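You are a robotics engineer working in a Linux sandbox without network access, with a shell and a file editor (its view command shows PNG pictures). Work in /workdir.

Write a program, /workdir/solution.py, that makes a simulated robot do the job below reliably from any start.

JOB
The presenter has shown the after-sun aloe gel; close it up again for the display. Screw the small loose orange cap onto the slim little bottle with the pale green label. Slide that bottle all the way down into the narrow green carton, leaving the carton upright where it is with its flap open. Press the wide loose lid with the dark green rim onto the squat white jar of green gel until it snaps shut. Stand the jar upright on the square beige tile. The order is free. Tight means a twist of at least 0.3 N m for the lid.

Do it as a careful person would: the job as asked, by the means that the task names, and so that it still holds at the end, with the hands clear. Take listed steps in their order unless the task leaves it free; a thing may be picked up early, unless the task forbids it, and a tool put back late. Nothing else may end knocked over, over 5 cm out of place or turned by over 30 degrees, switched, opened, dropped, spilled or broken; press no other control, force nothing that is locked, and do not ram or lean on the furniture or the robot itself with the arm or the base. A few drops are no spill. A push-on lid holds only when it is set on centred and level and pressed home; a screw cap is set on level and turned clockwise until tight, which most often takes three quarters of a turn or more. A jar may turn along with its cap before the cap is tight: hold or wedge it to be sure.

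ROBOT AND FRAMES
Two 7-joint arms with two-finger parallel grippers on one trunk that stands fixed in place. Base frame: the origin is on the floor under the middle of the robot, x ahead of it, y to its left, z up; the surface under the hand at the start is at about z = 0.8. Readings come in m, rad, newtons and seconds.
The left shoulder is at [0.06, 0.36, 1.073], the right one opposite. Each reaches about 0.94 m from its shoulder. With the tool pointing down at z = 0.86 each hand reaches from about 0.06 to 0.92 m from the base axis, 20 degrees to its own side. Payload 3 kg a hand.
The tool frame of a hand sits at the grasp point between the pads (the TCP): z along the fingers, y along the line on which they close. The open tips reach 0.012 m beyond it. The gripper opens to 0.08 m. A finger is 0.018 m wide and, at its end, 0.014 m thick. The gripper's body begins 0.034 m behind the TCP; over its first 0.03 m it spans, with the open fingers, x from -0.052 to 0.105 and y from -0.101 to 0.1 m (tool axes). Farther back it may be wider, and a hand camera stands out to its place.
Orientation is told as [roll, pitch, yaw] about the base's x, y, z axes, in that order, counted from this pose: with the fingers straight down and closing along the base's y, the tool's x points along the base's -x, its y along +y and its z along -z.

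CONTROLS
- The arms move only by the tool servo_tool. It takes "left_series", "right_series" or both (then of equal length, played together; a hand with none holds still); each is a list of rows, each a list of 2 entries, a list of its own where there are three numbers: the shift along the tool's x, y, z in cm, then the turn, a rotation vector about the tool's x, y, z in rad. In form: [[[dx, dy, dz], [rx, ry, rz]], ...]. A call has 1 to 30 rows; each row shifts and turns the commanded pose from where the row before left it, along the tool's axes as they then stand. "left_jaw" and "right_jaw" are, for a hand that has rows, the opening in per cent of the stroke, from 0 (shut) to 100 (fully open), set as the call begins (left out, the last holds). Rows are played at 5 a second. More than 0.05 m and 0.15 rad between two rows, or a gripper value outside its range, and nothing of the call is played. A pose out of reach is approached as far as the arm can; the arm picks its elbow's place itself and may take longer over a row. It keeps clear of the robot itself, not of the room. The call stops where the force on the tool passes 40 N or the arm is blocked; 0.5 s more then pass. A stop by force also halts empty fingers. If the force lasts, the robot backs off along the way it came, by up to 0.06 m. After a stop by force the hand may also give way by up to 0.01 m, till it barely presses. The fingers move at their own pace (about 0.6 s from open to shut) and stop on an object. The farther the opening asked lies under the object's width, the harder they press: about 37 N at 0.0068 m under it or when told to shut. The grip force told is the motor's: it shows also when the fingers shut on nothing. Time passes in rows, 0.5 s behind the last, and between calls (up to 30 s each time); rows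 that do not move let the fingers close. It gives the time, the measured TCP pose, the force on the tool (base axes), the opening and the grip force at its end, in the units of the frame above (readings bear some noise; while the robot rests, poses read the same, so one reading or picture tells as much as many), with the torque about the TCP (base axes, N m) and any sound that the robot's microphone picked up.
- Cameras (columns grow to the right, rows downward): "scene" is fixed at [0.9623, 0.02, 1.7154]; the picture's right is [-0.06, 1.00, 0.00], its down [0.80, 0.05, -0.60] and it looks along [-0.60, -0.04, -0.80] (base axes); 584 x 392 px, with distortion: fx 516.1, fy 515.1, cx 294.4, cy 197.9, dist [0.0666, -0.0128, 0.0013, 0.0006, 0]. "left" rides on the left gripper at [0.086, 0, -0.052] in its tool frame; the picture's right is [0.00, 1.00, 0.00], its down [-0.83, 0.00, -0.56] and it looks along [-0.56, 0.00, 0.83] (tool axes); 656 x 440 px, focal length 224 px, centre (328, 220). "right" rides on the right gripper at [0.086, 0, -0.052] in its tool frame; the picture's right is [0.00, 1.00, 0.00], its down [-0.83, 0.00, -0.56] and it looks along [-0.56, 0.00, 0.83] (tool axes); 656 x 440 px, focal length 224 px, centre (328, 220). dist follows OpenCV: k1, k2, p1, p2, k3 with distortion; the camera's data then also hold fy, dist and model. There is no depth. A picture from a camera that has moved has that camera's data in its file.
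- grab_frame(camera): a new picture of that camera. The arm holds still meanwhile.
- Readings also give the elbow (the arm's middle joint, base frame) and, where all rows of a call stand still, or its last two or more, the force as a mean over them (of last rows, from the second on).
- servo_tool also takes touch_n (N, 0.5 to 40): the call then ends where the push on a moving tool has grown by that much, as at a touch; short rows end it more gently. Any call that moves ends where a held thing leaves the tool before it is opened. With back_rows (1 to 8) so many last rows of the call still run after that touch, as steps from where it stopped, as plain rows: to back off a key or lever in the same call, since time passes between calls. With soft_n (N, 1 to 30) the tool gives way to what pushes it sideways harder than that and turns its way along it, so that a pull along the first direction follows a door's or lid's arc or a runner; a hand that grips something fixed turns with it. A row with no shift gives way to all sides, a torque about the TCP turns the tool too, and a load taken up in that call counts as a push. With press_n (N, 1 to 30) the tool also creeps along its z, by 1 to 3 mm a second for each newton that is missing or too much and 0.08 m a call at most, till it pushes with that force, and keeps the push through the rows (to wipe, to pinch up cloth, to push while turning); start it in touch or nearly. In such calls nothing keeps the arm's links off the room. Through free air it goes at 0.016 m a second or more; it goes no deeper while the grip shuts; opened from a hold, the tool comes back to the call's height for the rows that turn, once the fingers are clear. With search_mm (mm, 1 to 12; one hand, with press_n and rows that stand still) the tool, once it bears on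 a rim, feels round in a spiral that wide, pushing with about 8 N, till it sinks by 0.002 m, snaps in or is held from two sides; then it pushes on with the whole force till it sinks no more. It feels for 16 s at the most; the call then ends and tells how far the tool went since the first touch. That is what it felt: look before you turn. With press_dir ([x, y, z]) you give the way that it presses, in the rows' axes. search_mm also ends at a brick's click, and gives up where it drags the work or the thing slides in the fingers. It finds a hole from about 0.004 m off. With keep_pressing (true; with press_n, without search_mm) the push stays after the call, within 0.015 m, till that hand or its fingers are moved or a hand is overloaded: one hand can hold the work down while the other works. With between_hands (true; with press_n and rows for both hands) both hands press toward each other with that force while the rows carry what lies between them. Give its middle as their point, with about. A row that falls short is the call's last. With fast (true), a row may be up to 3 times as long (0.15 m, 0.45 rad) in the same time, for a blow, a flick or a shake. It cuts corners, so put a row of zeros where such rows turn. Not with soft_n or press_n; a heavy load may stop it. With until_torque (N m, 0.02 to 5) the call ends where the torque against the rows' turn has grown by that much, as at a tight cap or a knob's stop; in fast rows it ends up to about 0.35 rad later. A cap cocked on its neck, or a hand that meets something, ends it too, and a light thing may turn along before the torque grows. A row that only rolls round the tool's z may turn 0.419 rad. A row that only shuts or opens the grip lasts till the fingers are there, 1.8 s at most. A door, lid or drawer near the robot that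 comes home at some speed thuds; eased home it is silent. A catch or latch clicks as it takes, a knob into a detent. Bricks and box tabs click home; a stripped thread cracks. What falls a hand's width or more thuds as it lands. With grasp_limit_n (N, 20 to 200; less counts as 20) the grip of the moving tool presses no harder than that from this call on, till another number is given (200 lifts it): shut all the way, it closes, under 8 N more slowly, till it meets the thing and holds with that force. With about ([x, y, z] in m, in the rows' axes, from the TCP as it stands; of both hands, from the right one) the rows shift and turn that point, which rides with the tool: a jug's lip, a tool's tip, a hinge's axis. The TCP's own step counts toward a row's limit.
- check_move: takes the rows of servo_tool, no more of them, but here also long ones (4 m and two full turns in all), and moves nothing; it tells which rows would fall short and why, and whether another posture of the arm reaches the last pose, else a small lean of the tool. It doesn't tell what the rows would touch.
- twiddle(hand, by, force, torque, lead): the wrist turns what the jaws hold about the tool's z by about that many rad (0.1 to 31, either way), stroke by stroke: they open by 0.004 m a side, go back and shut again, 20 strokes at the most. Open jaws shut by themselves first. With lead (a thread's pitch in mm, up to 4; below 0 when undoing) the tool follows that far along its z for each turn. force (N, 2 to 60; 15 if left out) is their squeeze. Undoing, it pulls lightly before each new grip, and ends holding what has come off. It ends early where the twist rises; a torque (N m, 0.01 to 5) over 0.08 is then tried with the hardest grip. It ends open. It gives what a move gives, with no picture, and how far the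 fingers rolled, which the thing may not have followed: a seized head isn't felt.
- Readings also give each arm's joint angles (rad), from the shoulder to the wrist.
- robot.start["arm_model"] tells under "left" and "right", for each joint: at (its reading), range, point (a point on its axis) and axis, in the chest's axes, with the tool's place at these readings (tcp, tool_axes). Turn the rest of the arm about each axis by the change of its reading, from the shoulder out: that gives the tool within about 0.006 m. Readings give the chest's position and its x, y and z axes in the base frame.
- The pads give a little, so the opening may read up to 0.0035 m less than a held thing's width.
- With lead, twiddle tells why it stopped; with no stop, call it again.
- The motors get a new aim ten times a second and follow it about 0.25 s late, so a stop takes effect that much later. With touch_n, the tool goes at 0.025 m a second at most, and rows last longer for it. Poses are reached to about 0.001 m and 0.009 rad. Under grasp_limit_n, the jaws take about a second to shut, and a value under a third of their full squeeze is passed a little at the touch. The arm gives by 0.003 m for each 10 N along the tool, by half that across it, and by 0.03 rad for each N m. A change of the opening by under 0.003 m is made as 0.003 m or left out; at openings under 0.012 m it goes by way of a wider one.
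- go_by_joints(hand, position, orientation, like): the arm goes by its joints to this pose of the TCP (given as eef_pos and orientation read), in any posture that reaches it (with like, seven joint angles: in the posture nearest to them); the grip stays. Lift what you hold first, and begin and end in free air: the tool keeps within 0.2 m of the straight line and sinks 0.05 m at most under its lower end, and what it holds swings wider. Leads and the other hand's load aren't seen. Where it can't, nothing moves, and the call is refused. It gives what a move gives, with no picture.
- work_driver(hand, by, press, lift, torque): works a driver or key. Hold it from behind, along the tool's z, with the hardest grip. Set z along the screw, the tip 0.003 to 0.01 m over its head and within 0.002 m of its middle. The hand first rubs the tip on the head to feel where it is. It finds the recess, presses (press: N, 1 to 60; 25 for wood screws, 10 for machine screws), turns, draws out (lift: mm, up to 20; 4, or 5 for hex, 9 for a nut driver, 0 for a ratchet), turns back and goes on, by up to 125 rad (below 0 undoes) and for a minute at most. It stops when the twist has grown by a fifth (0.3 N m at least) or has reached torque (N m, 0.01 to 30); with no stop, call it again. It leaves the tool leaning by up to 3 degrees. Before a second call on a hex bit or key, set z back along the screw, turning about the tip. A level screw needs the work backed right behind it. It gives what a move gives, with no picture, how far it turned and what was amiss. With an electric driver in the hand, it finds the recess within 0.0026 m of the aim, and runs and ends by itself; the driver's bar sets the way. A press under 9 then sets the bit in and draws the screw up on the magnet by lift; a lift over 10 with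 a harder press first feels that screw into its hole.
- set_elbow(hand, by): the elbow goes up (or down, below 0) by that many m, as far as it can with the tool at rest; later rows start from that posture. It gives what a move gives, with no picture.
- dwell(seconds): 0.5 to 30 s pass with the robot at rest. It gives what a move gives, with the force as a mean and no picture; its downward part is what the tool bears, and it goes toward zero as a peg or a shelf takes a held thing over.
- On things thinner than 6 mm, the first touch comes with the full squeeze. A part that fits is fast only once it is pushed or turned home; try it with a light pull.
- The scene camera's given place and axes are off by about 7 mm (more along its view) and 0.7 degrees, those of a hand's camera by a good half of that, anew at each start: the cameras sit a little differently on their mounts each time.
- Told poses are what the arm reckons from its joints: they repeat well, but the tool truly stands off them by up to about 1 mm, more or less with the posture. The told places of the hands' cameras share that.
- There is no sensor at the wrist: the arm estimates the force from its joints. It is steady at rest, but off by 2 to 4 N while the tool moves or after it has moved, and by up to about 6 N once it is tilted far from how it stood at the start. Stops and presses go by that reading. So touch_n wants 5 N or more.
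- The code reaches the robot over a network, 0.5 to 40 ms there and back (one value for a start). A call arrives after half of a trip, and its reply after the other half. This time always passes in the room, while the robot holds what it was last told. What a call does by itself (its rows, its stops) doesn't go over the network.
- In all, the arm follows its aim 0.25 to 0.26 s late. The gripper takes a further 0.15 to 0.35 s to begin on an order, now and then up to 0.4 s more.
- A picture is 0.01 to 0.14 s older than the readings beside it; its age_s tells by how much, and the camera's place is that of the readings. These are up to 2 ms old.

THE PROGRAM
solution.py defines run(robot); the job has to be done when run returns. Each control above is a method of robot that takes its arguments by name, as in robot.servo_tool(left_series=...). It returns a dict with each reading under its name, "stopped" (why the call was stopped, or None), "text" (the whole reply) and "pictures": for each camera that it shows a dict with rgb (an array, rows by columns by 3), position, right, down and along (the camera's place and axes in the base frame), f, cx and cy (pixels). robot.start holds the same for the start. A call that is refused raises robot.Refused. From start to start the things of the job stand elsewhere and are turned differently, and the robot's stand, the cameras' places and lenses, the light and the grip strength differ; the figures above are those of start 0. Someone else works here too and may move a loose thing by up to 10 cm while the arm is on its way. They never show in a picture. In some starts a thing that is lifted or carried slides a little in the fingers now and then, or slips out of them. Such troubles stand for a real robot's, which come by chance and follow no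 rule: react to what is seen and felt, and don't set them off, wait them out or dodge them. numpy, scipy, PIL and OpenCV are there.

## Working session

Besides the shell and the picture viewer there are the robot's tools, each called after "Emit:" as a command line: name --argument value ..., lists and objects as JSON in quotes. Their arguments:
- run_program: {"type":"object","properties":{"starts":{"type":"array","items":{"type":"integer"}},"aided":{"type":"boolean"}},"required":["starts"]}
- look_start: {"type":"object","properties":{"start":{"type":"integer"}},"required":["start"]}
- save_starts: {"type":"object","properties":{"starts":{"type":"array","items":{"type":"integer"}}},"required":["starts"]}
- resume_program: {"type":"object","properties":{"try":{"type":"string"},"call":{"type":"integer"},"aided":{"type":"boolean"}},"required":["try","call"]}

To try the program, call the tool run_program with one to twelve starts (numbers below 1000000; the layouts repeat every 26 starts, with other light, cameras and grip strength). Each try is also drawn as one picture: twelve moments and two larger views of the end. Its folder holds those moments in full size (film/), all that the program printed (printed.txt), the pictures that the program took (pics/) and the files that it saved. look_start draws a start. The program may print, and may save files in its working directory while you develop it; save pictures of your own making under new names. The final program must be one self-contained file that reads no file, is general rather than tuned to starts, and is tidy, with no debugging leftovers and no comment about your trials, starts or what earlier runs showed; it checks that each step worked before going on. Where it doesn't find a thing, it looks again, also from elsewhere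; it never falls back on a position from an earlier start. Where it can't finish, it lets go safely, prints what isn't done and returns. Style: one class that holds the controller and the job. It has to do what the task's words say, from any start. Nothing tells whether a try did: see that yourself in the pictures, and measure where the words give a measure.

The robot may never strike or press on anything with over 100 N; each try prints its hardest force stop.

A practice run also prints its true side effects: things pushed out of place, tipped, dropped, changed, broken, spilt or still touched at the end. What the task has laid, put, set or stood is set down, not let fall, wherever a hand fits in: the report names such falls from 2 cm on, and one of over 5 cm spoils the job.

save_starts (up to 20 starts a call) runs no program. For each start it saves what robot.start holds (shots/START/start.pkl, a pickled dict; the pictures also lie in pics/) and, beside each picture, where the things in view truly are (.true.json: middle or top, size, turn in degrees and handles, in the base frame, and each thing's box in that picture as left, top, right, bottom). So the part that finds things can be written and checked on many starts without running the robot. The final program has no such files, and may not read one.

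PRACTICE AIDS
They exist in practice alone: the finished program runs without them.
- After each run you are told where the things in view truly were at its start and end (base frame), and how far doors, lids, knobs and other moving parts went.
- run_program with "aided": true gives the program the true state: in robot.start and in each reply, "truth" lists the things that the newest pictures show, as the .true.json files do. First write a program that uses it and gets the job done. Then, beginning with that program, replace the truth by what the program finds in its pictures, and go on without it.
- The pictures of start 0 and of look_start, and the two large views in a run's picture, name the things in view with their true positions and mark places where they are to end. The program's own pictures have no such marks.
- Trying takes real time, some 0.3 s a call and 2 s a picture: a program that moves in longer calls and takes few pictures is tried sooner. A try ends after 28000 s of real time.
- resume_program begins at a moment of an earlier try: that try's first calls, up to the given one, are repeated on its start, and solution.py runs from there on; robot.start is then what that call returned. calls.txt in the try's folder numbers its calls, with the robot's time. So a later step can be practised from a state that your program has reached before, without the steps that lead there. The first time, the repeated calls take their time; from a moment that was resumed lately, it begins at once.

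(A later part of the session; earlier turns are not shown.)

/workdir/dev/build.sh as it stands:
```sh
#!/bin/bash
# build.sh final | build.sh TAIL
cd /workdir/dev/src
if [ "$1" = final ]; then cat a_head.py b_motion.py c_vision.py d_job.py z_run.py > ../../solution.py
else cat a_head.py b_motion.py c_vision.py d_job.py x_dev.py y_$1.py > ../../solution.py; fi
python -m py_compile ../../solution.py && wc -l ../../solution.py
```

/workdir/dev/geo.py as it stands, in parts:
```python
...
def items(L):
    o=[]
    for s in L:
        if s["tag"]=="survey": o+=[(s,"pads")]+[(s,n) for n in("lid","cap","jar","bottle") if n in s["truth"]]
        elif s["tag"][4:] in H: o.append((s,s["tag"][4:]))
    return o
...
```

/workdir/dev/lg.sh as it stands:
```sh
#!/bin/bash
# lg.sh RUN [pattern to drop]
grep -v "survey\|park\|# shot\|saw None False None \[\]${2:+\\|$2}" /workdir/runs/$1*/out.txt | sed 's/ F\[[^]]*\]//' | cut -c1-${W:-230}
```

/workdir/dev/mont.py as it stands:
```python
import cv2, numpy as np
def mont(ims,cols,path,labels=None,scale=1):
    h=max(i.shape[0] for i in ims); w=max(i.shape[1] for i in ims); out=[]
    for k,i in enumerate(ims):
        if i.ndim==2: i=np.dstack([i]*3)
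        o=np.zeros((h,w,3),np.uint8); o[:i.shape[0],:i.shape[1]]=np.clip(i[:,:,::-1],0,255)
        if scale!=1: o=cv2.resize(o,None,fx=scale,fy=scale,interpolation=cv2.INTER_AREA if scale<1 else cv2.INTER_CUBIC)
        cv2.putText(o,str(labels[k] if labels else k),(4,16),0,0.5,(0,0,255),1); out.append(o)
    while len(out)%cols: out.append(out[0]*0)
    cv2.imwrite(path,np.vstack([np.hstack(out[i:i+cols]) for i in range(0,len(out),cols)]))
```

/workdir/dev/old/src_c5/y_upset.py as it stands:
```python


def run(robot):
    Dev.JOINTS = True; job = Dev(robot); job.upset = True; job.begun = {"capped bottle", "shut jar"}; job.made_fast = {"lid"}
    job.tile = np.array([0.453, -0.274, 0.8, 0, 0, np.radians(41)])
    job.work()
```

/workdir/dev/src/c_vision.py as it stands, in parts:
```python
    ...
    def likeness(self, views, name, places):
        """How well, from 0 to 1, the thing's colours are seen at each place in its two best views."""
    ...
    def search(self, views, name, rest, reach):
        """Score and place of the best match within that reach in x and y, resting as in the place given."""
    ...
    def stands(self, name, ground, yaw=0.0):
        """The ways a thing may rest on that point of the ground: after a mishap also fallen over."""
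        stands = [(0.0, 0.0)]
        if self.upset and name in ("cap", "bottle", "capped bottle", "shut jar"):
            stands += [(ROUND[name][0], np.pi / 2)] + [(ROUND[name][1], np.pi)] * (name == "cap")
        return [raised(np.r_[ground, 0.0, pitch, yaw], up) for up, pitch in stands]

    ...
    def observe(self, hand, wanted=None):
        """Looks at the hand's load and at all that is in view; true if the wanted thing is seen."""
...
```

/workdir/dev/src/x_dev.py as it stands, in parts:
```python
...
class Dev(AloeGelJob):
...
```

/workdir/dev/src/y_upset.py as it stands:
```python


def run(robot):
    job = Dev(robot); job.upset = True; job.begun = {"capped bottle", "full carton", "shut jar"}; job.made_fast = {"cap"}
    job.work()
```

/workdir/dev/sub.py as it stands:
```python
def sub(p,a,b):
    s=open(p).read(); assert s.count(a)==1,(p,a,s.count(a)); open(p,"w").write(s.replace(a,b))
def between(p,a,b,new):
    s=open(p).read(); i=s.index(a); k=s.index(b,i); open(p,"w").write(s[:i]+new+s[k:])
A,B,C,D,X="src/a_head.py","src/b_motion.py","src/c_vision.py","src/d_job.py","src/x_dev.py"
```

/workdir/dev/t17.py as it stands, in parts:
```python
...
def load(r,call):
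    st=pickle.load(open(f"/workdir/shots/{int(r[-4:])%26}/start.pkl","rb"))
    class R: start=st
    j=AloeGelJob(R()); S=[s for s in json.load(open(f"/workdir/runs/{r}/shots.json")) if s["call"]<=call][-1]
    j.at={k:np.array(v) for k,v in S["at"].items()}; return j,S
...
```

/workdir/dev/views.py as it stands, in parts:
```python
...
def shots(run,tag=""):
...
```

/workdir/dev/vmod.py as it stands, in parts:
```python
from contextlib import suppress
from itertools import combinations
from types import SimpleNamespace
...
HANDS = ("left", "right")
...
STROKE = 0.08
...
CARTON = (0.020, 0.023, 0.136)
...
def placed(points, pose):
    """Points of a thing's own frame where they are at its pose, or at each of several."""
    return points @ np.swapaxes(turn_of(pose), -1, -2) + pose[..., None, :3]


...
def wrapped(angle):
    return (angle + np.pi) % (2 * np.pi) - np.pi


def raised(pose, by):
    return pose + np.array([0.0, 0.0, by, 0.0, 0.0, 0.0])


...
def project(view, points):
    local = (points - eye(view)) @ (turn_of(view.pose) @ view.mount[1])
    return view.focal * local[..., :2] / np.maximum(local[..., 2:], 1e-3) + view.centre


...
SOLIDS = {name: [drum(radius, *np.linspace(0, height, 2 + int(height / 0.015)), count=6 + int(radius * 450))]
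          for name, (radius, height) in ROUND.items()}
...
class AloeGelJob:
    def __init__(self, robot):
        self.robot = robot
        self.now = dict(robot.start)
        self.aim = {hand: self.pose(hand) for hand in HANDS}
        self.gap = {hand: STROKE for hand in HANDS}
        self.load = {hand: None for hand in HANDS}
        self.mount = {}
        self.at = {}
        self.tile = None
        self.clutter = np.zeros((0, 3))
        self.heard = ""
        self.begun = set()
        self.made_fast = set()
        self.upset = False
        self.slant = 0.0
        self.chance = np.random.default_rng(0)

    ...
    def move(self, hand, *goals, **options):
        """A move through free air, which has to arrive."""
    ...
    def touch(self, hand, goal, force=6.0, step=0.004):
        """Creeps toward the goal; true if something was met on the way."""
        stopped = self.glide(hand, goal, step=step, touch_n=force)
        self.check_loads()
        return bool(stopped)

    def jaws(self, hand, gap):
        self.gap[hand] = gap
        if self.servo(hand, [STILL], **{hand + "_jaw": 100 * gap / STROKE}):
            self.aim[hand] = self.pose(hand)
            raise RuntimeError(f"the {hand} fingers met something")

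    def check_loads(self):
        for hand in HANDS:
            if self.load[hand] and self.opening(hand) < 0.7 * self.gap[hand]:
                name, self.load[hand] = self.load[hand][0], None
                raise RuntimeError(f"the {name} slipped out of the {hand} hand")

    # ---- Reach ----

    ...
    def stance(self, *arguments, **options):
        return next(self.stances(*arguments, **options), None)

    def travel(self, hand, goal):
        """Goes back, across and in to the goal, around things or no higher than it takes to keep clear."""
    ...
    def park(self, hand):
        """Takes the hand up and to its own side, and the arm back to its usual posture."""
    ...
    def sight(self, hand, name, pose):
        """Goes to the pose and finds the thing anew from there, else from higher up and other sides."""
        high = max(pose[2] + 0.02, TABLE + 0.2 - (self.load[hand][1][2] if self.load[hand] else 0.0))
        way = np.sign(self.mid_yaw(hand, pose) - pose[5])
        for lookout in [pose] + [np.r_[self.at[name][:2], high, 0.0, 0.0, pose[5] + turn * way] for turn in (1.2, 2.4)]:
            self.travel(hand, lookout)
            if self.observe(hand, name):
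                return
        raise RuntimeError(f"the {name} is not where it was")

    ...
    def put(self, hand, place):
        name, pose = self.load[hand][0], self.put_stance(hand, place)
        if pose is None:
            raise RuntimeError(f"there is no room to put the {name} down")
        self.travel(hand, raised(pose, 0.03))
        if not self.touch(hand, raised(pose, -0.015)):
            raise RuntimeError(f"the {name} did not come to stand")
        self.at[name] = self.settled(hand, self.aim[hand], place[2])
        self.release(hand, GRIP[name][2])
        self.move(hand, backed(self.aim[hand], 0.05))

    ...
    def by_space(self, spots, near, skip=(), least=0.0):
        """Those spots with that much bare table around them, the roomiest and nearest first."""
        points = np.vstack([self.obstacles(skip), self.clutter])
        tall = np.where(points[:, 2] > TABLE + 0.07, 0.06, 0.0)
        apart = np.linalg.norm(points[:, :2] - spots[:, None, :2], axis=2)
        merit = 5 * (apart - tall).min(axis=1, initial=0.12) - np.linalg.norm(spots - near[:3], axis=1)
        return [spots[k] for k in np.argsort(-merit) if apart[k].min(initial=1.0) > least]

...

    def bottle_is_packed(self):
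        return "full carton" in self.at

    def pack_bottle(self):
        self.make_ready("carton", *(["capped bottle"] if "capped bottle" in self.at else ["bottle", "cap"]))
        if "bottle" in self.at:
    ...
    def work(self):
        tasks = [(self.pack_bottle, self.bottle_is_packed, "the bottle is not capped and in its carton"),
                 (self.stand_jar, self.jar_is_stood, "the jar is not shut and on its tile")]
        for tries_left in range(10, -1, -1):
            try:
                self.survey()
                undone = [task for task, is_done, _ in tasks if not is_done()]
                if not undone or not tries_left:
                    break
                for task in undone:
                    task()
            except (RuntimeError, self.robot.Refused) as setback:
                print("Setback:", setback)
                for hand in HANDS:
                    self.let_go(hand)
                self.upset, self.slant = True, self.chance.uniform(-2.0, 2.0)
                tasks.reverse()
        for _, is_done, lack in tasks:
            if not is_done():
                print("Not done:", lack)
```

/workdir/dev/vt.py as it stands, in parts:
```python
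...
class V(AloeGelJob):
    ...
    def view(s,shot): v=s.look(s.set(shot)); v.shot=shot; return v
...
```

```bash
cd /workdir/dev; W=420 ./lg.sh 026_start2039 | sed -n '94,135p' | sed "s/('E',[^)]*)//"; grep "^78 " /workdir/runs/026_start2039/out.txt | cut -c200-600
```

```text
119 t213 approach/travel l [0.5692,0.044,0.9979][0.002,-0.452,3.019] Tz0.16/0.08 o0.044 g0.0    
  # saw capped bottle True (0.53, [3.1, 0.3, 0.0]) []
121 t216 approach/travel l [0.5033,0.0514,0.8538][0.0,-0.447,3.025] Tz0.04/0.13 o0.044 g0.0    
  # saw capped bottle False (0.43, [3.1, 0.3, 0.0]) []
123 t220 approach/travel l [0.5109,0.0502,1.0005][0.0,0.0,-2.065] Tz-0.08/0.29 o0.044 g0.1    
  # saw capped bottle False (0.31, [3.1, 0.3, 0.0]) []
125 t223 approach/travel l [0.5109,0.0516,1.0003][0.002,-0.002,-0.865] Tz-0.08/0.26 o0.044 g0.0    
  # saw capped bottle False (0.01, [3.1, 0.3, 0.0]) []
  # SETBACK RuntimeError: the capped bottle is not where it was
  # found {'carton': (0.88, [-0.2, 0.3, 0.0], 0.0), 'capped bottle': (0.9, [-0.6, 1.1, 0.0], 1.6), 'shut jar': (0.96, [-0.8, -0.7, -0.5], 0.0), 'tile': (0.92, [-1.3, 1.8, 0.0], 0.0)} missing [] 2046
142 t260 pick/jaws l [0.3311,0.5598,1.202][0.0,0.003,0.0] Tz0.02/0.31 o0.044 g0.2    
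143 t266 approach/travel l [0.5678,0.0441,0.9985][0.003,-0.454,3.013] Tz0.0/0.3 o0.044 g0.0    
  # saw capped bottle True (0.59, [3.1, 0.4, 0.0]) []
145 t268 approach/travel l [0.5036,0.0517,0.8544][0.002,-0.45,3.018] Tz0.14/0.24 o0.044 g0.1    
  # saw capped bottle False (0.13, [3.1, 0.4, 0.0]) []
147 t272 approach/travel l [0.5105,0.0506,1.0003][-0.004,0.0,-2.059] Tz-0.18/0.23 o0.044 g0.0    
  # saw capped bottle False (0.28, [3.1, 0.4, 0.0]) []
149 t276 approach/travel l [0.5106,0.0503,1.0001][-0.004,-0.002,-0.866] Tz-0.09/0.21 o0.044 g0.1    
  # saw capped bottle False (0.01, [3.1, 0.4, 0.0]) []
  # SETBACK RuntimeError: the capped bottle is not where it was
  # found {'carton': (0.89, [0.1, 0.5, 0.0], 0.0), 'capped bottle': (0.91, [-0.2, 1.2, 0.0], 1.6), 'shut jar': (0.96, [-0.5, -0.3, -0.5], 0.0), 'tile': (0.88, [-0.9, 1.7, 0.0], 0.0)} missing [] 2015
165 t305 pick/jaws l [0.3324,0.5606,1.1987][-0.004,0.007,-0.005] Tz0.02/0.31 o0.044 g0.1    
166 t311 approach/travel l [0.5675,0.0427,0.9971][0.007,-0.459,3.009] Tz0.1/0.28 o0.044 g0.0    
  # saw capped bottle True (0.56, [3.1, 0.7, 0.0]) []
168 t314 approach/travel l [0.5024,0.0507,0.8538][0.005,-0.453,3.016] Tz0.06/0.25 o0.044 g0.1    
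  # saw capped bottle False (0.13, [3.1, 0.7, 0.0]) []
170 t318 approach/travel l [0.5114,0.0517,1.0011][0.0,0.002,-2.061] Tz0.01/0.31 o0.044 g0.0    
  # saw capped bottle False (0.29, [3.1, 0.7, 0.0]) []
172 t321 approach/travel l [0.5109,0.0511,0.9989][0.0,0.0,-0.862] Tz-0.15/0.32 o0.044 g0.0    
  # saw capped bottle False (0.01, [3.1, 0.7, 0.0]) []
  # SETBACK RuntimeError: the capped bottle is not where it was
  # found {'carton': (0.87, [-0.7, 0.4, 0.0], 0.0), 'capped bottle': (0.89, [-0.8, 1.3, 0.0], 1.6), 'shut jar': (0.91, [-1.1, -0.4, -0.5], 0.0), 'tile': (0.89, [-1.6, 1.3, 0.0], 0.0)} missing [] 2029
188 t356 pick/jaws l [0.3276,0.5582,1.2014][0.004,-0.002,0.002] Tz-0.04/0.28 o0.044 g0.0    
189 t363 approach/travel l [0.5677,0.0443,0.9975][-0.007,-0.456,3.019] Tz0.19/0.26 o0.044 g0.0    
  # saw capped bottle True (0.5, [2.8, -0.1, 0.0]) []
191 t365 approach/travel l [0.5027,0.0501,0.8541][0.0,-0.447,3.02] Tz0.0/0.34 o0.044 g0.1    
  # saw capped bottle False (0.4, [2.8, -0.1, 0.0]) []
193 t370 approach/travel l [0.5108,0.0504,0.9999][0.005,0.0,-2.054] Tz0.05/0.3 o0.044 g0.0    
  # saw capped bottle False (0.32, [2.8, -0.1, 0.0]) []
195 t373 approach/travel l [0.5103,0.0502,0.9999][0.0,0.002,-0.862] Tz0.03/0.31 o0.044 g0.0    
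  # saw capped bottle False (0.01, [2.8, -0.1, 0.0]) []
  # SETBACK RuntimeError: the capped bottle is not where it was
he measured one thud,thud bottle[0.446,0.05,0.815]y-97t90 tile[0.342,-0.066,0.806]y-173t0 carton[0.405,0.096,0.869]y-96t3 cap[0.39,0.057,0.815]y-97t90
```

View /workdir/runs/026_start2039/film.png

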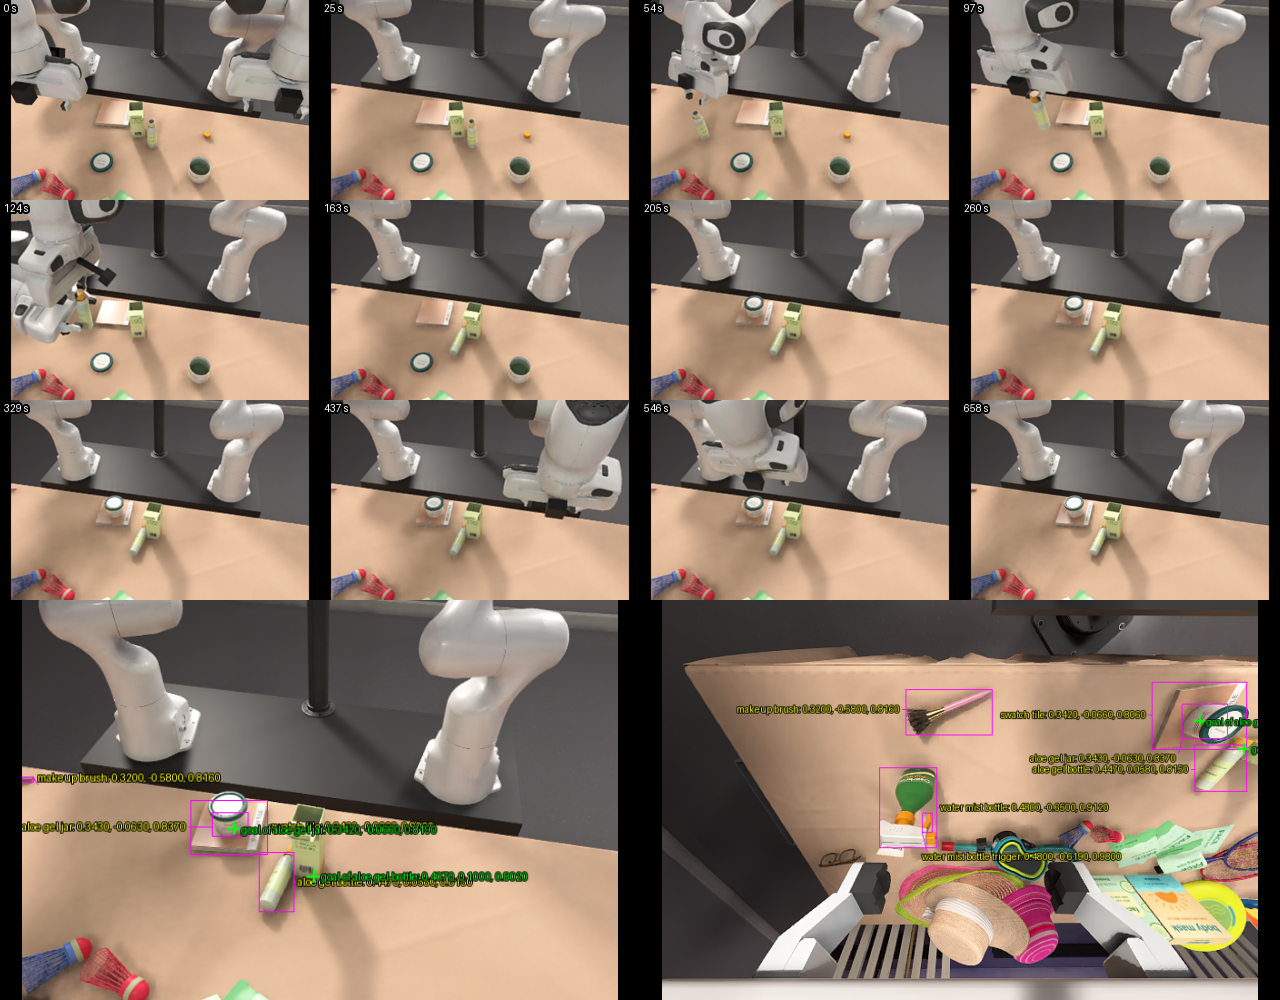

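```bash
cd /workdir/runs; for d in */; do if [ -f $d/out.txt ] && ! grep -q "DROP" $d/out.txt; then grep -H "left the tool" $d/out.txt | sed 's/ F\[[^]]*\]//; s/stopped in row//; s/the commanded pose is now the measured one//' | cut -c1-290; fi; done; grep -l "slipped" */printed.txt; ls -d */ | wc -l; cat /workdir/dev/views.py | head -30
```

```text
010_start1057//out.txt:57 t92 travel/move l [0.5163,0.1874,1.0853][-0.003,-0.004,0.199] Tz-0.04 o0.0 g25.6  6 (left hand): the held thing left the tool;  thud,thud bottle[0.524,0.138,0.815]y158t90 cap[0.502,0.086,0.815]y-22t90
014_start2001//out.txt:175 t436 bring/pick l [0.4511,0.3056,0.8367][-0.004,0.799,-0.892] Tz-0.13 o0.0 g25.6 [-0.82,0.9,1.18,2.18,-0.99,1.71,0.16]  1 (left hand): the held thing left the tool;   
018_start2013//out.txt:84 t158 approach/travel r [0.5886,0.0743,0.9545][0.005,0.007,1.476] Tz-0.11/0.18 o0.0025 g0.0   8 (right hand): the held thing left the tool;  thud lid[0.575,0.032,0.805]y-74t0
018_start2015//out.txt:27 t49 put/travel r [0.3432,0.018,0.924][0.0,-0.007,0.824] Tz-0.06/-0.01 o0.0 g22.5   12 (right hand): the held thing left the tool;   cap[0.341,0.055,0.808]y-74t0
026_start2039//out.txt:78 t132 approach/travel l [0.4942,-0.0132,1.1214][0.005,-0.004,-1.129] Tz-0.11/0.26 o0.0 g29.5   5 (left hand): the held thing left the tool;  thud,thud bottle[0.446,0.05,0.815]y-97t90 tile[0.342,-0.066,0.806]y-173t0 carton[0.405,0.096,0.869]y-96t3 cap[0.39,0.057,0.8
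008_start1/printed.txt
008_start4/printed.txt
008_start8/printed.txt
010_start1057/printed.txt
012_start2001/printed.txt
014_start2001/printed.txt
016_start2002/printed.txt
016_start2003/printed.txt
016_start2004/printed.txt
016_start2005/printed.txt
017_start2006/printed.txt
017_start2007/printed.txt
017_start2008/printed.txt
018_start2013/printed.txt
018_start2015/printed.txt
021_start2010/printed.txt
021_start2011/printed.txt
021_start2013/printed.txt
021_start2015/printed.txt
021_start2019/printed.txt
021_start2021/printed.txt
023_start2010/printed.txt
023_start2011/printed.txt
023_start2013/printed.txt
023_start2016/printed.txt
023_start2018/printed.txt
023_start2020/printed.txt
026_start2039/printed.txt
93
import sys, json, cv2, glob, numpy as np
from mont import mont
def pic(path):
    p=json.load(open(path[:-4]+".json"))
    for k in ("position","right","down","along"): p[k]=np.array(p[k])
    p["rgb"]=cv2.imread(path)[:,:,::-1].copy()
    return p
def shots(run,tag=""):
    out=[]; files=sorted(f for f in glob.glob(run+"/pics/*.png") if not f.split("/")[-1].startswith("000"))
    S=json.load(open(run+"/shots.json"))
    assert len(S)==len(files),(run,len(S),len(files))
    for s,f in zip(S,files):
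        if s["tag"].startswith(tag):
            s["pic"]=pic(f); s["run"]=run; s["file"]=f; out.append(s)
    return out
```

```bash
cd /workdir/runs; for r in 008_start1 008_start4 008_start8 012_start2001; do echo == $r; ls $r; grep -h -B2 "slipped" $r/printed.txt | cut -c1-260 | head -8; done; cd /workdir/dev; cat mont.py; cat draw.py | head -30
python - <<'E'
# slides: jumps in the true place of the held thing relative to the hand between looks
import json,glob,numpy as np
for r in sorted(glob.glob("/workdir/runs/0[12]*")):
    try: S=json.load(open(r+"/shots.json"))
    except: continue
    last=None; out=[]
    for s in S:
        L=s["load"]
        if not L or not s["truth"]: last=None; continue
        n={"capped bottle":"cap","shut jar":"lid"}.get(L[0],L[0])
        if n not in s["truth"]: continue
        dz=s["truth"][n]["centre"][2]-s["pose"][2]
        out.append((L[0][:8],round(dz*1000)))
    z=[o for o in out]
    if any(a[0]==b[0] and a[1]-b[1]>=2 and not (a[0]=="capped b" and b[1]<-10) for a,b in zip(z,z[1:])): print(r[-13:],z)
E
```

```text
== 008_start1
calls.txt
film
film.png
out.txt
pics
printed.txt
shots.json
solution.py
FAILED the capped bottle slipped out of the left hand
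== 008_start4
calls.txt
film
film.png
out.txt
pics
printed.txt
shots.json
solution.py
FAILED the capped bottle slipped out of the left hand
== 008_start8
calls.txt
film
film.png
out.txt
pics
printed.txt
shots.json
solution.py
FAILED the capped bottle slipped out of the left hand
== 012_start2001
calls.txt
film
film.png
pics
printed.txt
solution.py
Setback: the bottle slipped out of the left hand
Setback: the cap slipped out of the left hand
import cv2, numpy as np
def mont(ims,cols,path,labels=None,scale=1):
    h=max(i.shape[0] for i in ims); w=max(i.shape[1] for i in ims); out=[]
    for k,i in enumerate(ims):
        if i.ndim==2: i=np.dstack([i]*3)
        o=np.zeros((h,w,3),np.uint8); o[:i.shape[0],:i.shape[1]]=np.clip(i[:,:,::-1],0,255)
        if scale!=1: o=cv2.resize(o,None,fx=scale,fy=scale,interpolation=cv2.INTER_AREA if scale<1 else cv2.INTER_CUBIC)
        cv2.putText(o,str(labels[k] if labels else k),(4,16),0,0.5,(0,0,255),1); out.append(o)
    while len(out)%cols: out.append(out[0]*0)
    cv2.imwrite(path,np.vstack([np.hstack(out[i:i+cols]) for i in range(0,len(out),cols)]))
from sim import *
def draw(at,clutter,marks=(),title=""):
    im=np.full((330,450,3),255,np.uint8); px=lambda p:(int(225-p[1]*400),int(400-p[0]*400))
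    for p in clutter: cv2.circle(im,px(p),2,(170,170,170),-1)
    col={"cap":(0,140,255),"lid":(90,90,0),"jar":(0,160,0),"bottle":(200,0,200),"tile":(120,170,220),"carton":(0,0,200)}
    for n,p in at.items():
        for s in SOLIDS[n]: cv2.polylines(im,[cv2.convexHull(np.array([px(q) for q in placed(s,p)]))],True,col[n.split()[-1]],2)
    for m in marks: cv2.drawMarker(im,px(m),(255,0,0),cv2.MARKER_CROSS,12,2)
    cv2.putText(im,title,(5,320),0,.6,(0,0,0),1); return cv2.copyMakeBorder(im,1,1,1,1,0)
if __name__=="__main__":
    ims=[]
    for L in eval(sys.argv[1]):
        j,ok,t=one(L,0,0,0); ims.append(draw(*SC[L],[eval(e[3:]) for e in j.ev if e.startswith("put")],f"{L} "+" ".join(e for e in j.ev if ":" in e)))
    cv2.imwrite("v/a.png",np.vstack([np.hstack(ims[i:i+3]) for i in range(0,len(ims),3)]))
010_start1060 [('bottle', -63), ('cap', -6), ('cap', -5), ('cap', -5), ('cap', -5), ('capped b', -5), ('capped b', -5), ('capped b', -5), ('capped b', -10), ('capped b', -10), ('capped b', -10), ('lid', -9), ('lid', -9), ('lid', -9), ('shut jar', -9), ('shut jar', -9)]
010_start1061 [('cap', -6), ('cap', -6), ('cap', -5), ('cap', -5), ('capped b', -6), ('capped b', -5), ('capped b', -5), ('capped b', -10), ('capped b', -10), ('capped b', -11), ('lid', -8), ('lid', -8), ('lid', -8), ('shut jar', -9), ('shut jar', -8)]
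014_start2001 [('cap', -4), ('cap', -10), ('cap', -6), ('cap', -8), ('cap', -10), ('cap', -10)]
015_start2001 [('cap', -6), ('cap', -6), ('cap', -10), ('cap', -9), ('cap', -6), ('cap', -5), ('cap', -10), ('cap', -9), ('cap', -10), ('cap', -10), ('cap', -6), ('cap', -7), ('cap', -10), ('cap', -10), ('cap', -6), ('cap', -6), ('cap', -10), ('cap', -6), ('bottle', -60), ('cap', -7), ('cap', -7), ('capped b', -7), ('capped b', -6), ('capped b', -11)]
017_start2006 [('cap', -7), ('cap', -5), ('capped b', -5), ('lid', -9), ('lid', -9), ('shut jar', -9), ('capped b', 1), ('capped b', -4), ('capped b', -5), ('capped b', -6), ('capped b', -11)]
017_start2007 [('cap', -6), ('cap', -6), ('capped b', -6), ('lid', -9), ('lid', -9), ('shut jar', -10), ('capped b', 0), ('capped b', 0), ('capped b', -4), ('capped b', -6), ('capped b', -6), ('capped b', -12)]
017_start2008 [('cap', -6), ('cap', -5), ('capped b', -6), ('lid', -8), ('lid', -9), ('shut jar', -8), ('capped b', 0), ('capped b', -4), ('capped b', -6), ('capped b', -6), ('capped b', -13)]
018_start2013 [('bottle', -64), ('cap', -6), ('lid', -8), ('lid', -12), ('lid', -9), ('lid', -9), ('shut jar', -8), ('shut jar', -1), ('shut jar', 0), ('shut jar', -2), ('shut jar', -2), ('shut jar', -2), ('lid', -2), ('shut jar', -2), ('shut jar', -1), ('shut jar', -1)]
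020_start2018 [('cap', -5), ('cap', -5), ('capped b', -5), ('capped b', -5), ('capped b', -5), ('capped b', -12), ('lid', -8), ('lid', -12), ('shut jar', -13)]
021_start2015 [('cap', -6), ('lid', -9), ('lid', -13), ('shut jar', -2), ('shut jar', -2), ('shut jar', -2), ('cap', -5), ('cap', -5), ('capped b', -6), ('capped b', -6), ('capped b', -5), ('capped b', -6), ('capped b', -6), ('capped b', -6), ('capped b', -6), ('capped b', -11)]
023_start2013 [('bottle', -64), ('cap', -6), ('jar', -10), ('lid', -8), ('cap', -6), ('cap', -6), ('capped b', -6), ('capped b', -6), ('capped b', -6), ('capped b', -12), ('lid', -11), ('lid', -10), ('lid', -9), ('shut jar', -1), ('shut jar', -1), ('shut jar', -4), ('shut jar', -4), ('shut jar', -2), ('shut jar', -2), ('shut jar', -2)]
023_start2016 [('cap', -6), ('cap', -6), ('capped b', -5), ('capped b', -5), ('capped b', -6), ('capped b', -11), ('capped b', -11), ('lid', -9), ('shut jar', 2), ('lid', 3), ('lid', -9), ('lid', -8), ('shut jar', -1), ('shut jar', -1), ('shut jar', -2)]
025_start2020 [('lid', -5), ('lid', -9), ('lid', -8), ('shut jar', -9)]
026_start2030 [('cap', -9), ('cap', -5), ('cap', -6), ('capped b', -6), ('capped b', -6), ('capped b', -6), ('capped b', -10), ('lid', -9), ('lid', -9), ('shut jar', -9)]
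026_start2032 [('cap', -6), ('cap', -8), ('capped b', -7), ('capped b', -7), ('capped b', -7), ('capped b', -12), ('lid', -10), ('lid', -9), ('lid', -9), ('shut jar', -8)]
```

```bash
cd /workdir/dev; cat > t35.py <<'E'
from vt import *
from mont import mont
A=shots("/workdir/runs/026_start2039"); j=V(); [j.view(s) for s in A[:4]]
S=[s for s in A if s["call"] in (120,122,124,126)]
ims=[]
for s in S:
    v=j.view(s); im=s["pic"]["rgb"].copy(); p=np.array(s["at"]["capped bottle"])
    for n,q in s["at"].items():
        for so in SOLIDS[n]: cv2.polylines(im,[cv2.convexHull(np.clip(project(v,placed(so,np.array(q))),-3000,3000).round().astype(np.int32))],True,(255,0,0),1)
    ims.append(im); print(s["call"],j.likeness([v],"capped bottle",p[None]),j.search([v],"capped bottle",p,0.012))
mont(ims,2,"v/a.png")
E
python t35.py
```

```text
120 [0.77282018] (np.float64(0.5098910309285954), array([0.51051561, 0.05028062, 0.815     , 0.        , 1.57079633,
       3.01505213]))
122 [0.20024053] (np.float64(0.13046745729736983), array([0.51099003, 0.05214506, 0.815     , 0.        , 1.57079633,
       3.03282565]))
124 [0.47350004] (np.float64(0.3066737006027957), array([0.50887911, 0.05324745, 0.815     , 0.        , 1.57079633,
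       3.033173  ]))
126 [0.18004073] (np.float64(0.055917675562624454), array([0.50664397, 0.05171705, 0.815     , 0.        , 1.57079633,
       2.99881553]))
```

View /workdir/dev/v/a.png

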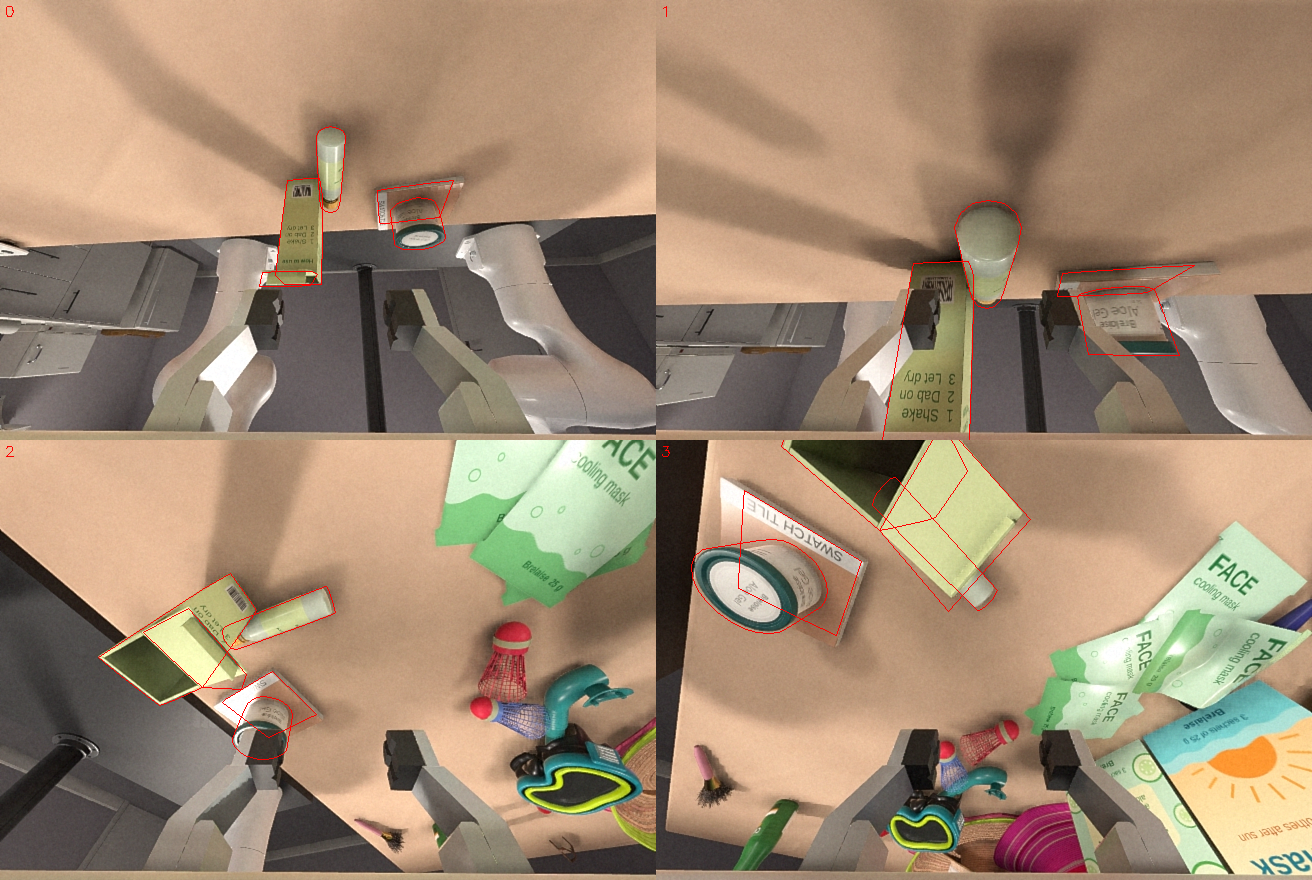

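```bash
cd /workdir/dev; sed -n 44,58p /workdir/runs/026_start2037/out.txt | cut -c1-330; grep -c "passed its limit" /workdir/runs/0[12]*/out.txt | grep -v ":0"; grep -h "TOUCH" /workdir/runs/026*/out.txt | sed 's/.*\(put\/touch\|set_on\/touch\|box_bottle\/touch\|pick\/touch\).*F\(\[[^]]*\]\).*/\1 \2/' | sort | awk '{printf "%s  ", $0} END {print ""}'
```

```text
  # saw cap True (0.95, [-0.1, 0.2, 0.0]) []
38 t62 bring/pick r [0.4294,0.2805,0.833][-0.004,-0.002,-0.611] F[-1.0,-0.6,1.7] Tz0.08/0.03 o0.0439 g0.1    
39 t64 pick/touch r [0.4298,0.2803,0.8139][-0.004,-0.002,-0.611] F[-1.3,-0.1,1.8] Tz0.12/0.03 o0.0439 g0.0    
40 t66 pick/jaws r [0.4302,0.2802,0.8144][0.003,0.0,-0.611] F[-1.0,-0.2,1.3] Tz0.13/0.02 o0.0227 g35.1    
41 t67 bring/pick r [0.4301,0.28,0.8384][0.003,0.0,-0.611] F[-0.3,0.8,1.7] Tz0.2/0.04 o0.0227 g34.9    cap[0.43,0.28,0.833]y-90t0
42 t68 bring/pick r [0.4299,0.2797,0.8741][-0.002,-0.002,-0.613] F[0.4,-1.0,0.5] Tz0.04/0.02 o0.0227 g34.7    cap[0.43,0.279,0.868]y-90t0
  # shot 9 pick/observe
  # held cap 0.85 [-0.0009 -0.0003 -0.0133 -0.0002 -0.0009  0.    ] [-1.0, 1.0, 0.8]
  # saw None False None []
44 t75 put/travel r [0.4989,-0.1594,0.8431][0.0,0.002,0.34] F[0.7,-0.8,2.2] Tz0.12/0.1 o0.0227 g34.7    cap[0.498,-0.16,0.838]y-32t0
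45 t77 put/touch r [0.4993,-0.1603,0.8138][0.002,0.002,0.338] F[-1.1,-0.1,2.7] Tz0.07/-0.08 o0.0227 g34.7  stopped in row 10 (right hand): the force on the tool passed its limit at 40 N (the readings are from after the stop); t  cap[0.499,-0.161,0.808]y-32t0
46 t78 release/jaws r [0.4993,-0.1603,0.8137][0.002,0.002,0.338] F[-0.4,0.0,1.2] Tz0.07/-0.08 o0.0436 g0.1    
47 t79 bring/put r [0.5001,-0.1603,0.8639][0.002,0.002,0.338] F[0.2,-0.2,0.9] Tz0.06/0.0 o0.0436 g0.1    
48 t81 pick/park r [0.5004,-0.1604,1.0605][0.0,0.0,0.338] F[-0.2,-0.7,-0.1] Tz0.21/-0.09 o0.0436 g0.0    
49 t84 pick/park r [0.3303,-0.5601,1.2003][0.005,-0.002,0.003] F[0.6,0.7,1.3] Tz0.03/-0.08 o0.0436 g0.1    
/workdir/runs/018_start2013/out.txt:1
/workdir/runs/026_start2037/out.txt:1
put/touch [-0.2,0.1,2.7]  put/touch [-0.4,-0.7,0.0]  put/touch [-0.4,-1.2,0.9]  put/touch [-0.5,-0.3,1.2]  put/touch [-0.9,0.5,2.2]  put/touch [-1.1,-0.7,-1.4]  put/touch [-1.1,0.3,0.1]  put/touch [-1.2,1.1,1.7]  put/touch [-1.4,3.6,0.5]  put/touch [-1.5,0.5,0.1]  put/touch [-2.3,0.2,1.6]  put/touch [0.0,0.2,-0.1]  put/touch [0.2,0.1,1.8]  put/touch [0.2,0.9,2.2]  put/touch [0.3,1.8,-0.7]  put/touch [0.6,0.5,0.3]  put/touch [0.7,0.5,0.4]  put/touch [1.2,0.5,1.6]  put/touch [1.8,-1.6,0.9]  put/touch [1.9,0.4,2.4]  put/touch [2.4,-0.9,1.9]  set_on/touch [-0.1,-0.1,3.8]  set_on/touch [-0.1,-0.7,1.0]  set_on/touch [-0.3,1.0,-0.4]  set_on/touch [-0.5,0.5,-1.4]  set_on/touch [-0.7,-0.1,1.4]  set_on/touch [-0.7,1.0,0.4]  set_on/touch [-0.7,1.5,0.8]  set_on/touch [-0.9,0.0,0.3]  set_on/touch [-1.0,1.1,-0.3]  set_on/touch [-1.2,0.7,2.2]  set_on/touch [-1.3,-0.7,0.4]  set_on/touch [-1.3,0.8,0.7]  set_on/touch [-1.7,-0.7,0.2]  set_on/touch [-1.8,0.1,0.6]  set_on/touch [-3.1,-1.4,-2.0]  set_on/touch [0.0,0.2,-0.2]  set_on/touch [0.1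,-0.1,-0.6]  set_on/touch [0.1,-1.4,1.8]  set_on/touch [0.1,0.1,0.7]  set_on/touch [0.2,-0.2,2.2]  set_on/touch [0.2,-0.7,-0.2]  set_on/touch [0.2,0.5,2.3]  set_on/touch [0.3,0.1,-0.6]  set_on/touch [0.4,0.9,-0.6]  set_on/touch [0.5,-1.9,2.7]  set_on/touch [0.5,1.0,-1.5]  set_on/touch [0.7,-0.3,1.3]  set_on/touch [0.7,-0.5,3.1]  set_on/touch [0.7,-1.1,2.4]  set_on/touch [0.7,-1.4,1.1]  set_on/touch [0.8,0.3,1.1]  set_on/touch [0.8,0.5,0.9]  set_on/touch [0.9,0.1,3.7]  set_on/touch [1.0,0.1,1.2]  set_on/touch [1.0,0.7,1.6]  set_on/touch [1.2,-0.4,1.0]  set_on/touch [1.3,-0.5,1.1]  set_on/touch [1.3,-0.8,0.5]  set_on/touch [1.3,2.3,1.8]  set_on/touch [1.4,-1.2,-0.3]  set_on/touch [1.9,-0.1,1.5]  set_on/touch [2.6,0.4,1.2]  
```

```bash
cd /workdir/dev; cp -r src old/src_c6; python - <<'E'
from sub import *
sub(D,'''        """Goes to the pose and finds the thing anew from there, else from higher up and other sides."""
''','''        """Goes to the pose and finds the thing anew from there, else from higher up and other sides.

        A fallen thing shows too little from some sides; then its place from the survey stands."""
''')
sub(D,'''            if self.observe(hand, name):
                return''','''            if self.observe(hand, name) or self.at[name][4]:
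                return''')
sub(D,'''        if not self.touch(hand, raised(pose, -0.015)):''','''        if not self.touch(hand, raised(pose, -0.015), step=0.002):''')
sub(A,'''        self.tile = None
''','''        self.tile = None
        self.carton_home = None
''')
sub(B,'''                name, self.load[hand] = self.load[hand][0], None
''','''                name, self.load[hand] = self.load[hand][0], None
                if self.carton_home is None:
                    self.carton_home = self.at.get("carton", self.at.get("full carton"))
''')
sub(D,'''    def bottle_is_packed(self):
        return "full carton" in self.at

    def pack_bottle(self):
''','''    def put_carton_back(self):
        """Takes the full carton by its sides and stands it where it was before something fell against it."""
        places = (self.at["full carton"], self.carton_home)
        if not self.by_space(self.carton_home[None, :3], self.carton_home, ("full carton", "tile"), 0.02):
            raise RuntimeError("the carton's place is taken")
        for hand, turn in product(HANDS, (0.0, np.pi)):
            here, there = (self.stance(hand, place[:3] + [0, 0, 0.128], STROKE, ("full carton",), yaws=[place[5] + turn])
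                           for place in places)
            if here is not None and there is not None:
                self.jaws(hand, STROKE)
                self.travel(hand, raised(here, 0.03))
                self.move(hand, here, step=0.01)
                self.jaws(hand, 2 * CARTON[1] - 0.003)
                self.move(hand, raised(here, 0.03), raised(there, 0.03), step=0.01)
                self.touch(hand, raised(there, -0.005), step=0.002)
                self.jaws(hand, STROKE)
                return self.park(hand)
        raise RuntimeError("no hand can get at the carton")

    def bottle_is_packed(self):
        if "full carton" not in self.at or self.carton_home is None:
            return "full carton" in self.at
        off = self.at["full carton"] - self.carton_home
        return np.linalg.norm(off[:2]) < 0.03 and abs(wrapped(off[5])) < 0.35

    def pack_bottle(self):
        if "full carton" in self.at:
            return self.put_carton_back()
''')
sub(D,'"the bottle is not capped and in its carton"','"the bottle is not capped and in its carton, where that stood"')
sub(A,"import combinations","import combinations, product")
open("src/y_upset.py","w").write('''

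def run(robot):
    job = Dev(robot); job.upset = True; job.begun = {"capped bottle", "shut jar"}; job.made_fast = {"cap", "lid"}
    job.carton_home = np.array([0.413, 0.043, 0.8, 0, 0, np.radians(16)])
    job.work()
''')
E
./build.sh upset; grep -n "^11[5-8] " /workdir/runs/026_start2039/out.txt | cut -c1-100
```

```text
1245 ../../solution.py
140:115 t201 stand_jar/put l [0.3423,-0.0621,0.9195][-0.002,-0.002,-1.937] F[0.8,-0.6,0.5] Tz-0.05/0
141:116 t202 stand_jar/park l [0.3429,-0.0619,1.0607][-0.002,-0.002,-1.937] F[1.4,-1.3,-0.9] Tz0.0/0
142:117 t205 stand_jar/park l [0.33,0.5594,1.1995][-0.004,-0.003,0.002] F[0.5,-2.0,0.0] Tz-0.14/0.1 
143:118 t207 pick/jaws l [0.3303,0.5596,1.1994][0.002,-0.004,-0.002] F[0.4,-1.9,0.5] Tz0.04/0.11 o0.
```

Emit:
resume_program --try "026_start2039" --call 117 --aided true

```text
start 2039: the program ran to its end; ended at 521 s after 160 calls; force stops 0; side effects: none; picture: runs/027_start2039/film.png
truly, at the start (base frame, m): aloe gel bottle middle [0.454, 0.102, 0.861], turned 104.0 degrees; gel carton top [0.413, 0.043, 0.802], turned -74.0 degrees; aloe gel jar middle [0.532, 0.264, 0.825], turned 165.0 degrees; swatch tile middle [0.342, -0.066, 0.806], turned -174.0 degrees; gel carton tuck flap middle [0.469, 0.058, 0.95], turned to 19.5 degrees (shut 0.0, open 80.0); gel carton lid middle [0.452, 0.054, 0.94], turned to 170.0 degrees (shut 0.0, open 170.0); pink shuttlecock middle [0.668, -0.116, 0.821], turned -41.0 degrees; face mask box lid middle [0.904, -0.055, 1.005], turned to -0.0 degrees (shut 0.0, open 170.0); lid middle [0.55, -0.04, 0.805], turned -90.0 degrees; blue shuttlecock middle [0.655, -0.218, 0.821], turned 25.0 degrees; gel carton middle [0.413, 0.043, 0.868], turned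 -74.0 degrees; face mask sachet middle [0.748, 0.01, 0.807]; face mask sachet middle [0.75, 0.01, 0.802]; face mask box middle [0.904, -0.055, 0.902], turned -89.0 degrees; face mask sachet middle [0.712, 0.085, 0.804]; body mask box lid middle [0.904, 0.124, 1.005], turned to -0.0 degrees (shut 0.0, open 170.0)
truly, at the end (base frame, m): aloe gel bottle middle [0.412, 0.044, 0.863], turned 94.0 degrees; gel carton top [0.413, 0.044, 0.802], turned -74.0 degrees; aloe gel jar middle [0.343, -0.063, 0.837], turned 121.0 degrees; swatch tile middle [0.342, -0.066, 0.806], turned -173.0 degrees; water mist bottle trigger middle [0.48, -0.619, 0.98], turned to -0.0 degrees (shut 0.0, open 20.0); water mist bottle middle [0.48, -0.65, 0.912], turned -90.0 degrees; makeup brush middle [0.32, -0.58, 0.816], turned -70.0 degrees
truly, parts that move: gel carton tuck flap turns from 0 (shut) to 80 (open) degrees: 19.5 at the start, 19.5 to 19.8 on the way, 19.8 at the end; gel carton lid turns from 0 (shut) to 170 (open) degrees: 170 at the start, 170 to 170 on the way, 170 at the end; face mask box lid turns from 0 (shut) to 170 (open) degrees: -0 at the start, -0 to -0 on the way, -0 at the end; body mask box lid turns from 0 (shut) to 170 (open) degrees: -0 at the start, -0 to -0 on the way, -0 at the end; water mist bottle trigger turns from 0 (shut) to 20 (open) degrees: -0 at the start, -0 to -0 on the way, -0 at the end
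Setback: the capped bottle does not sit well in the fingers
Setback: the capped bottle slipped out of the left hand
```

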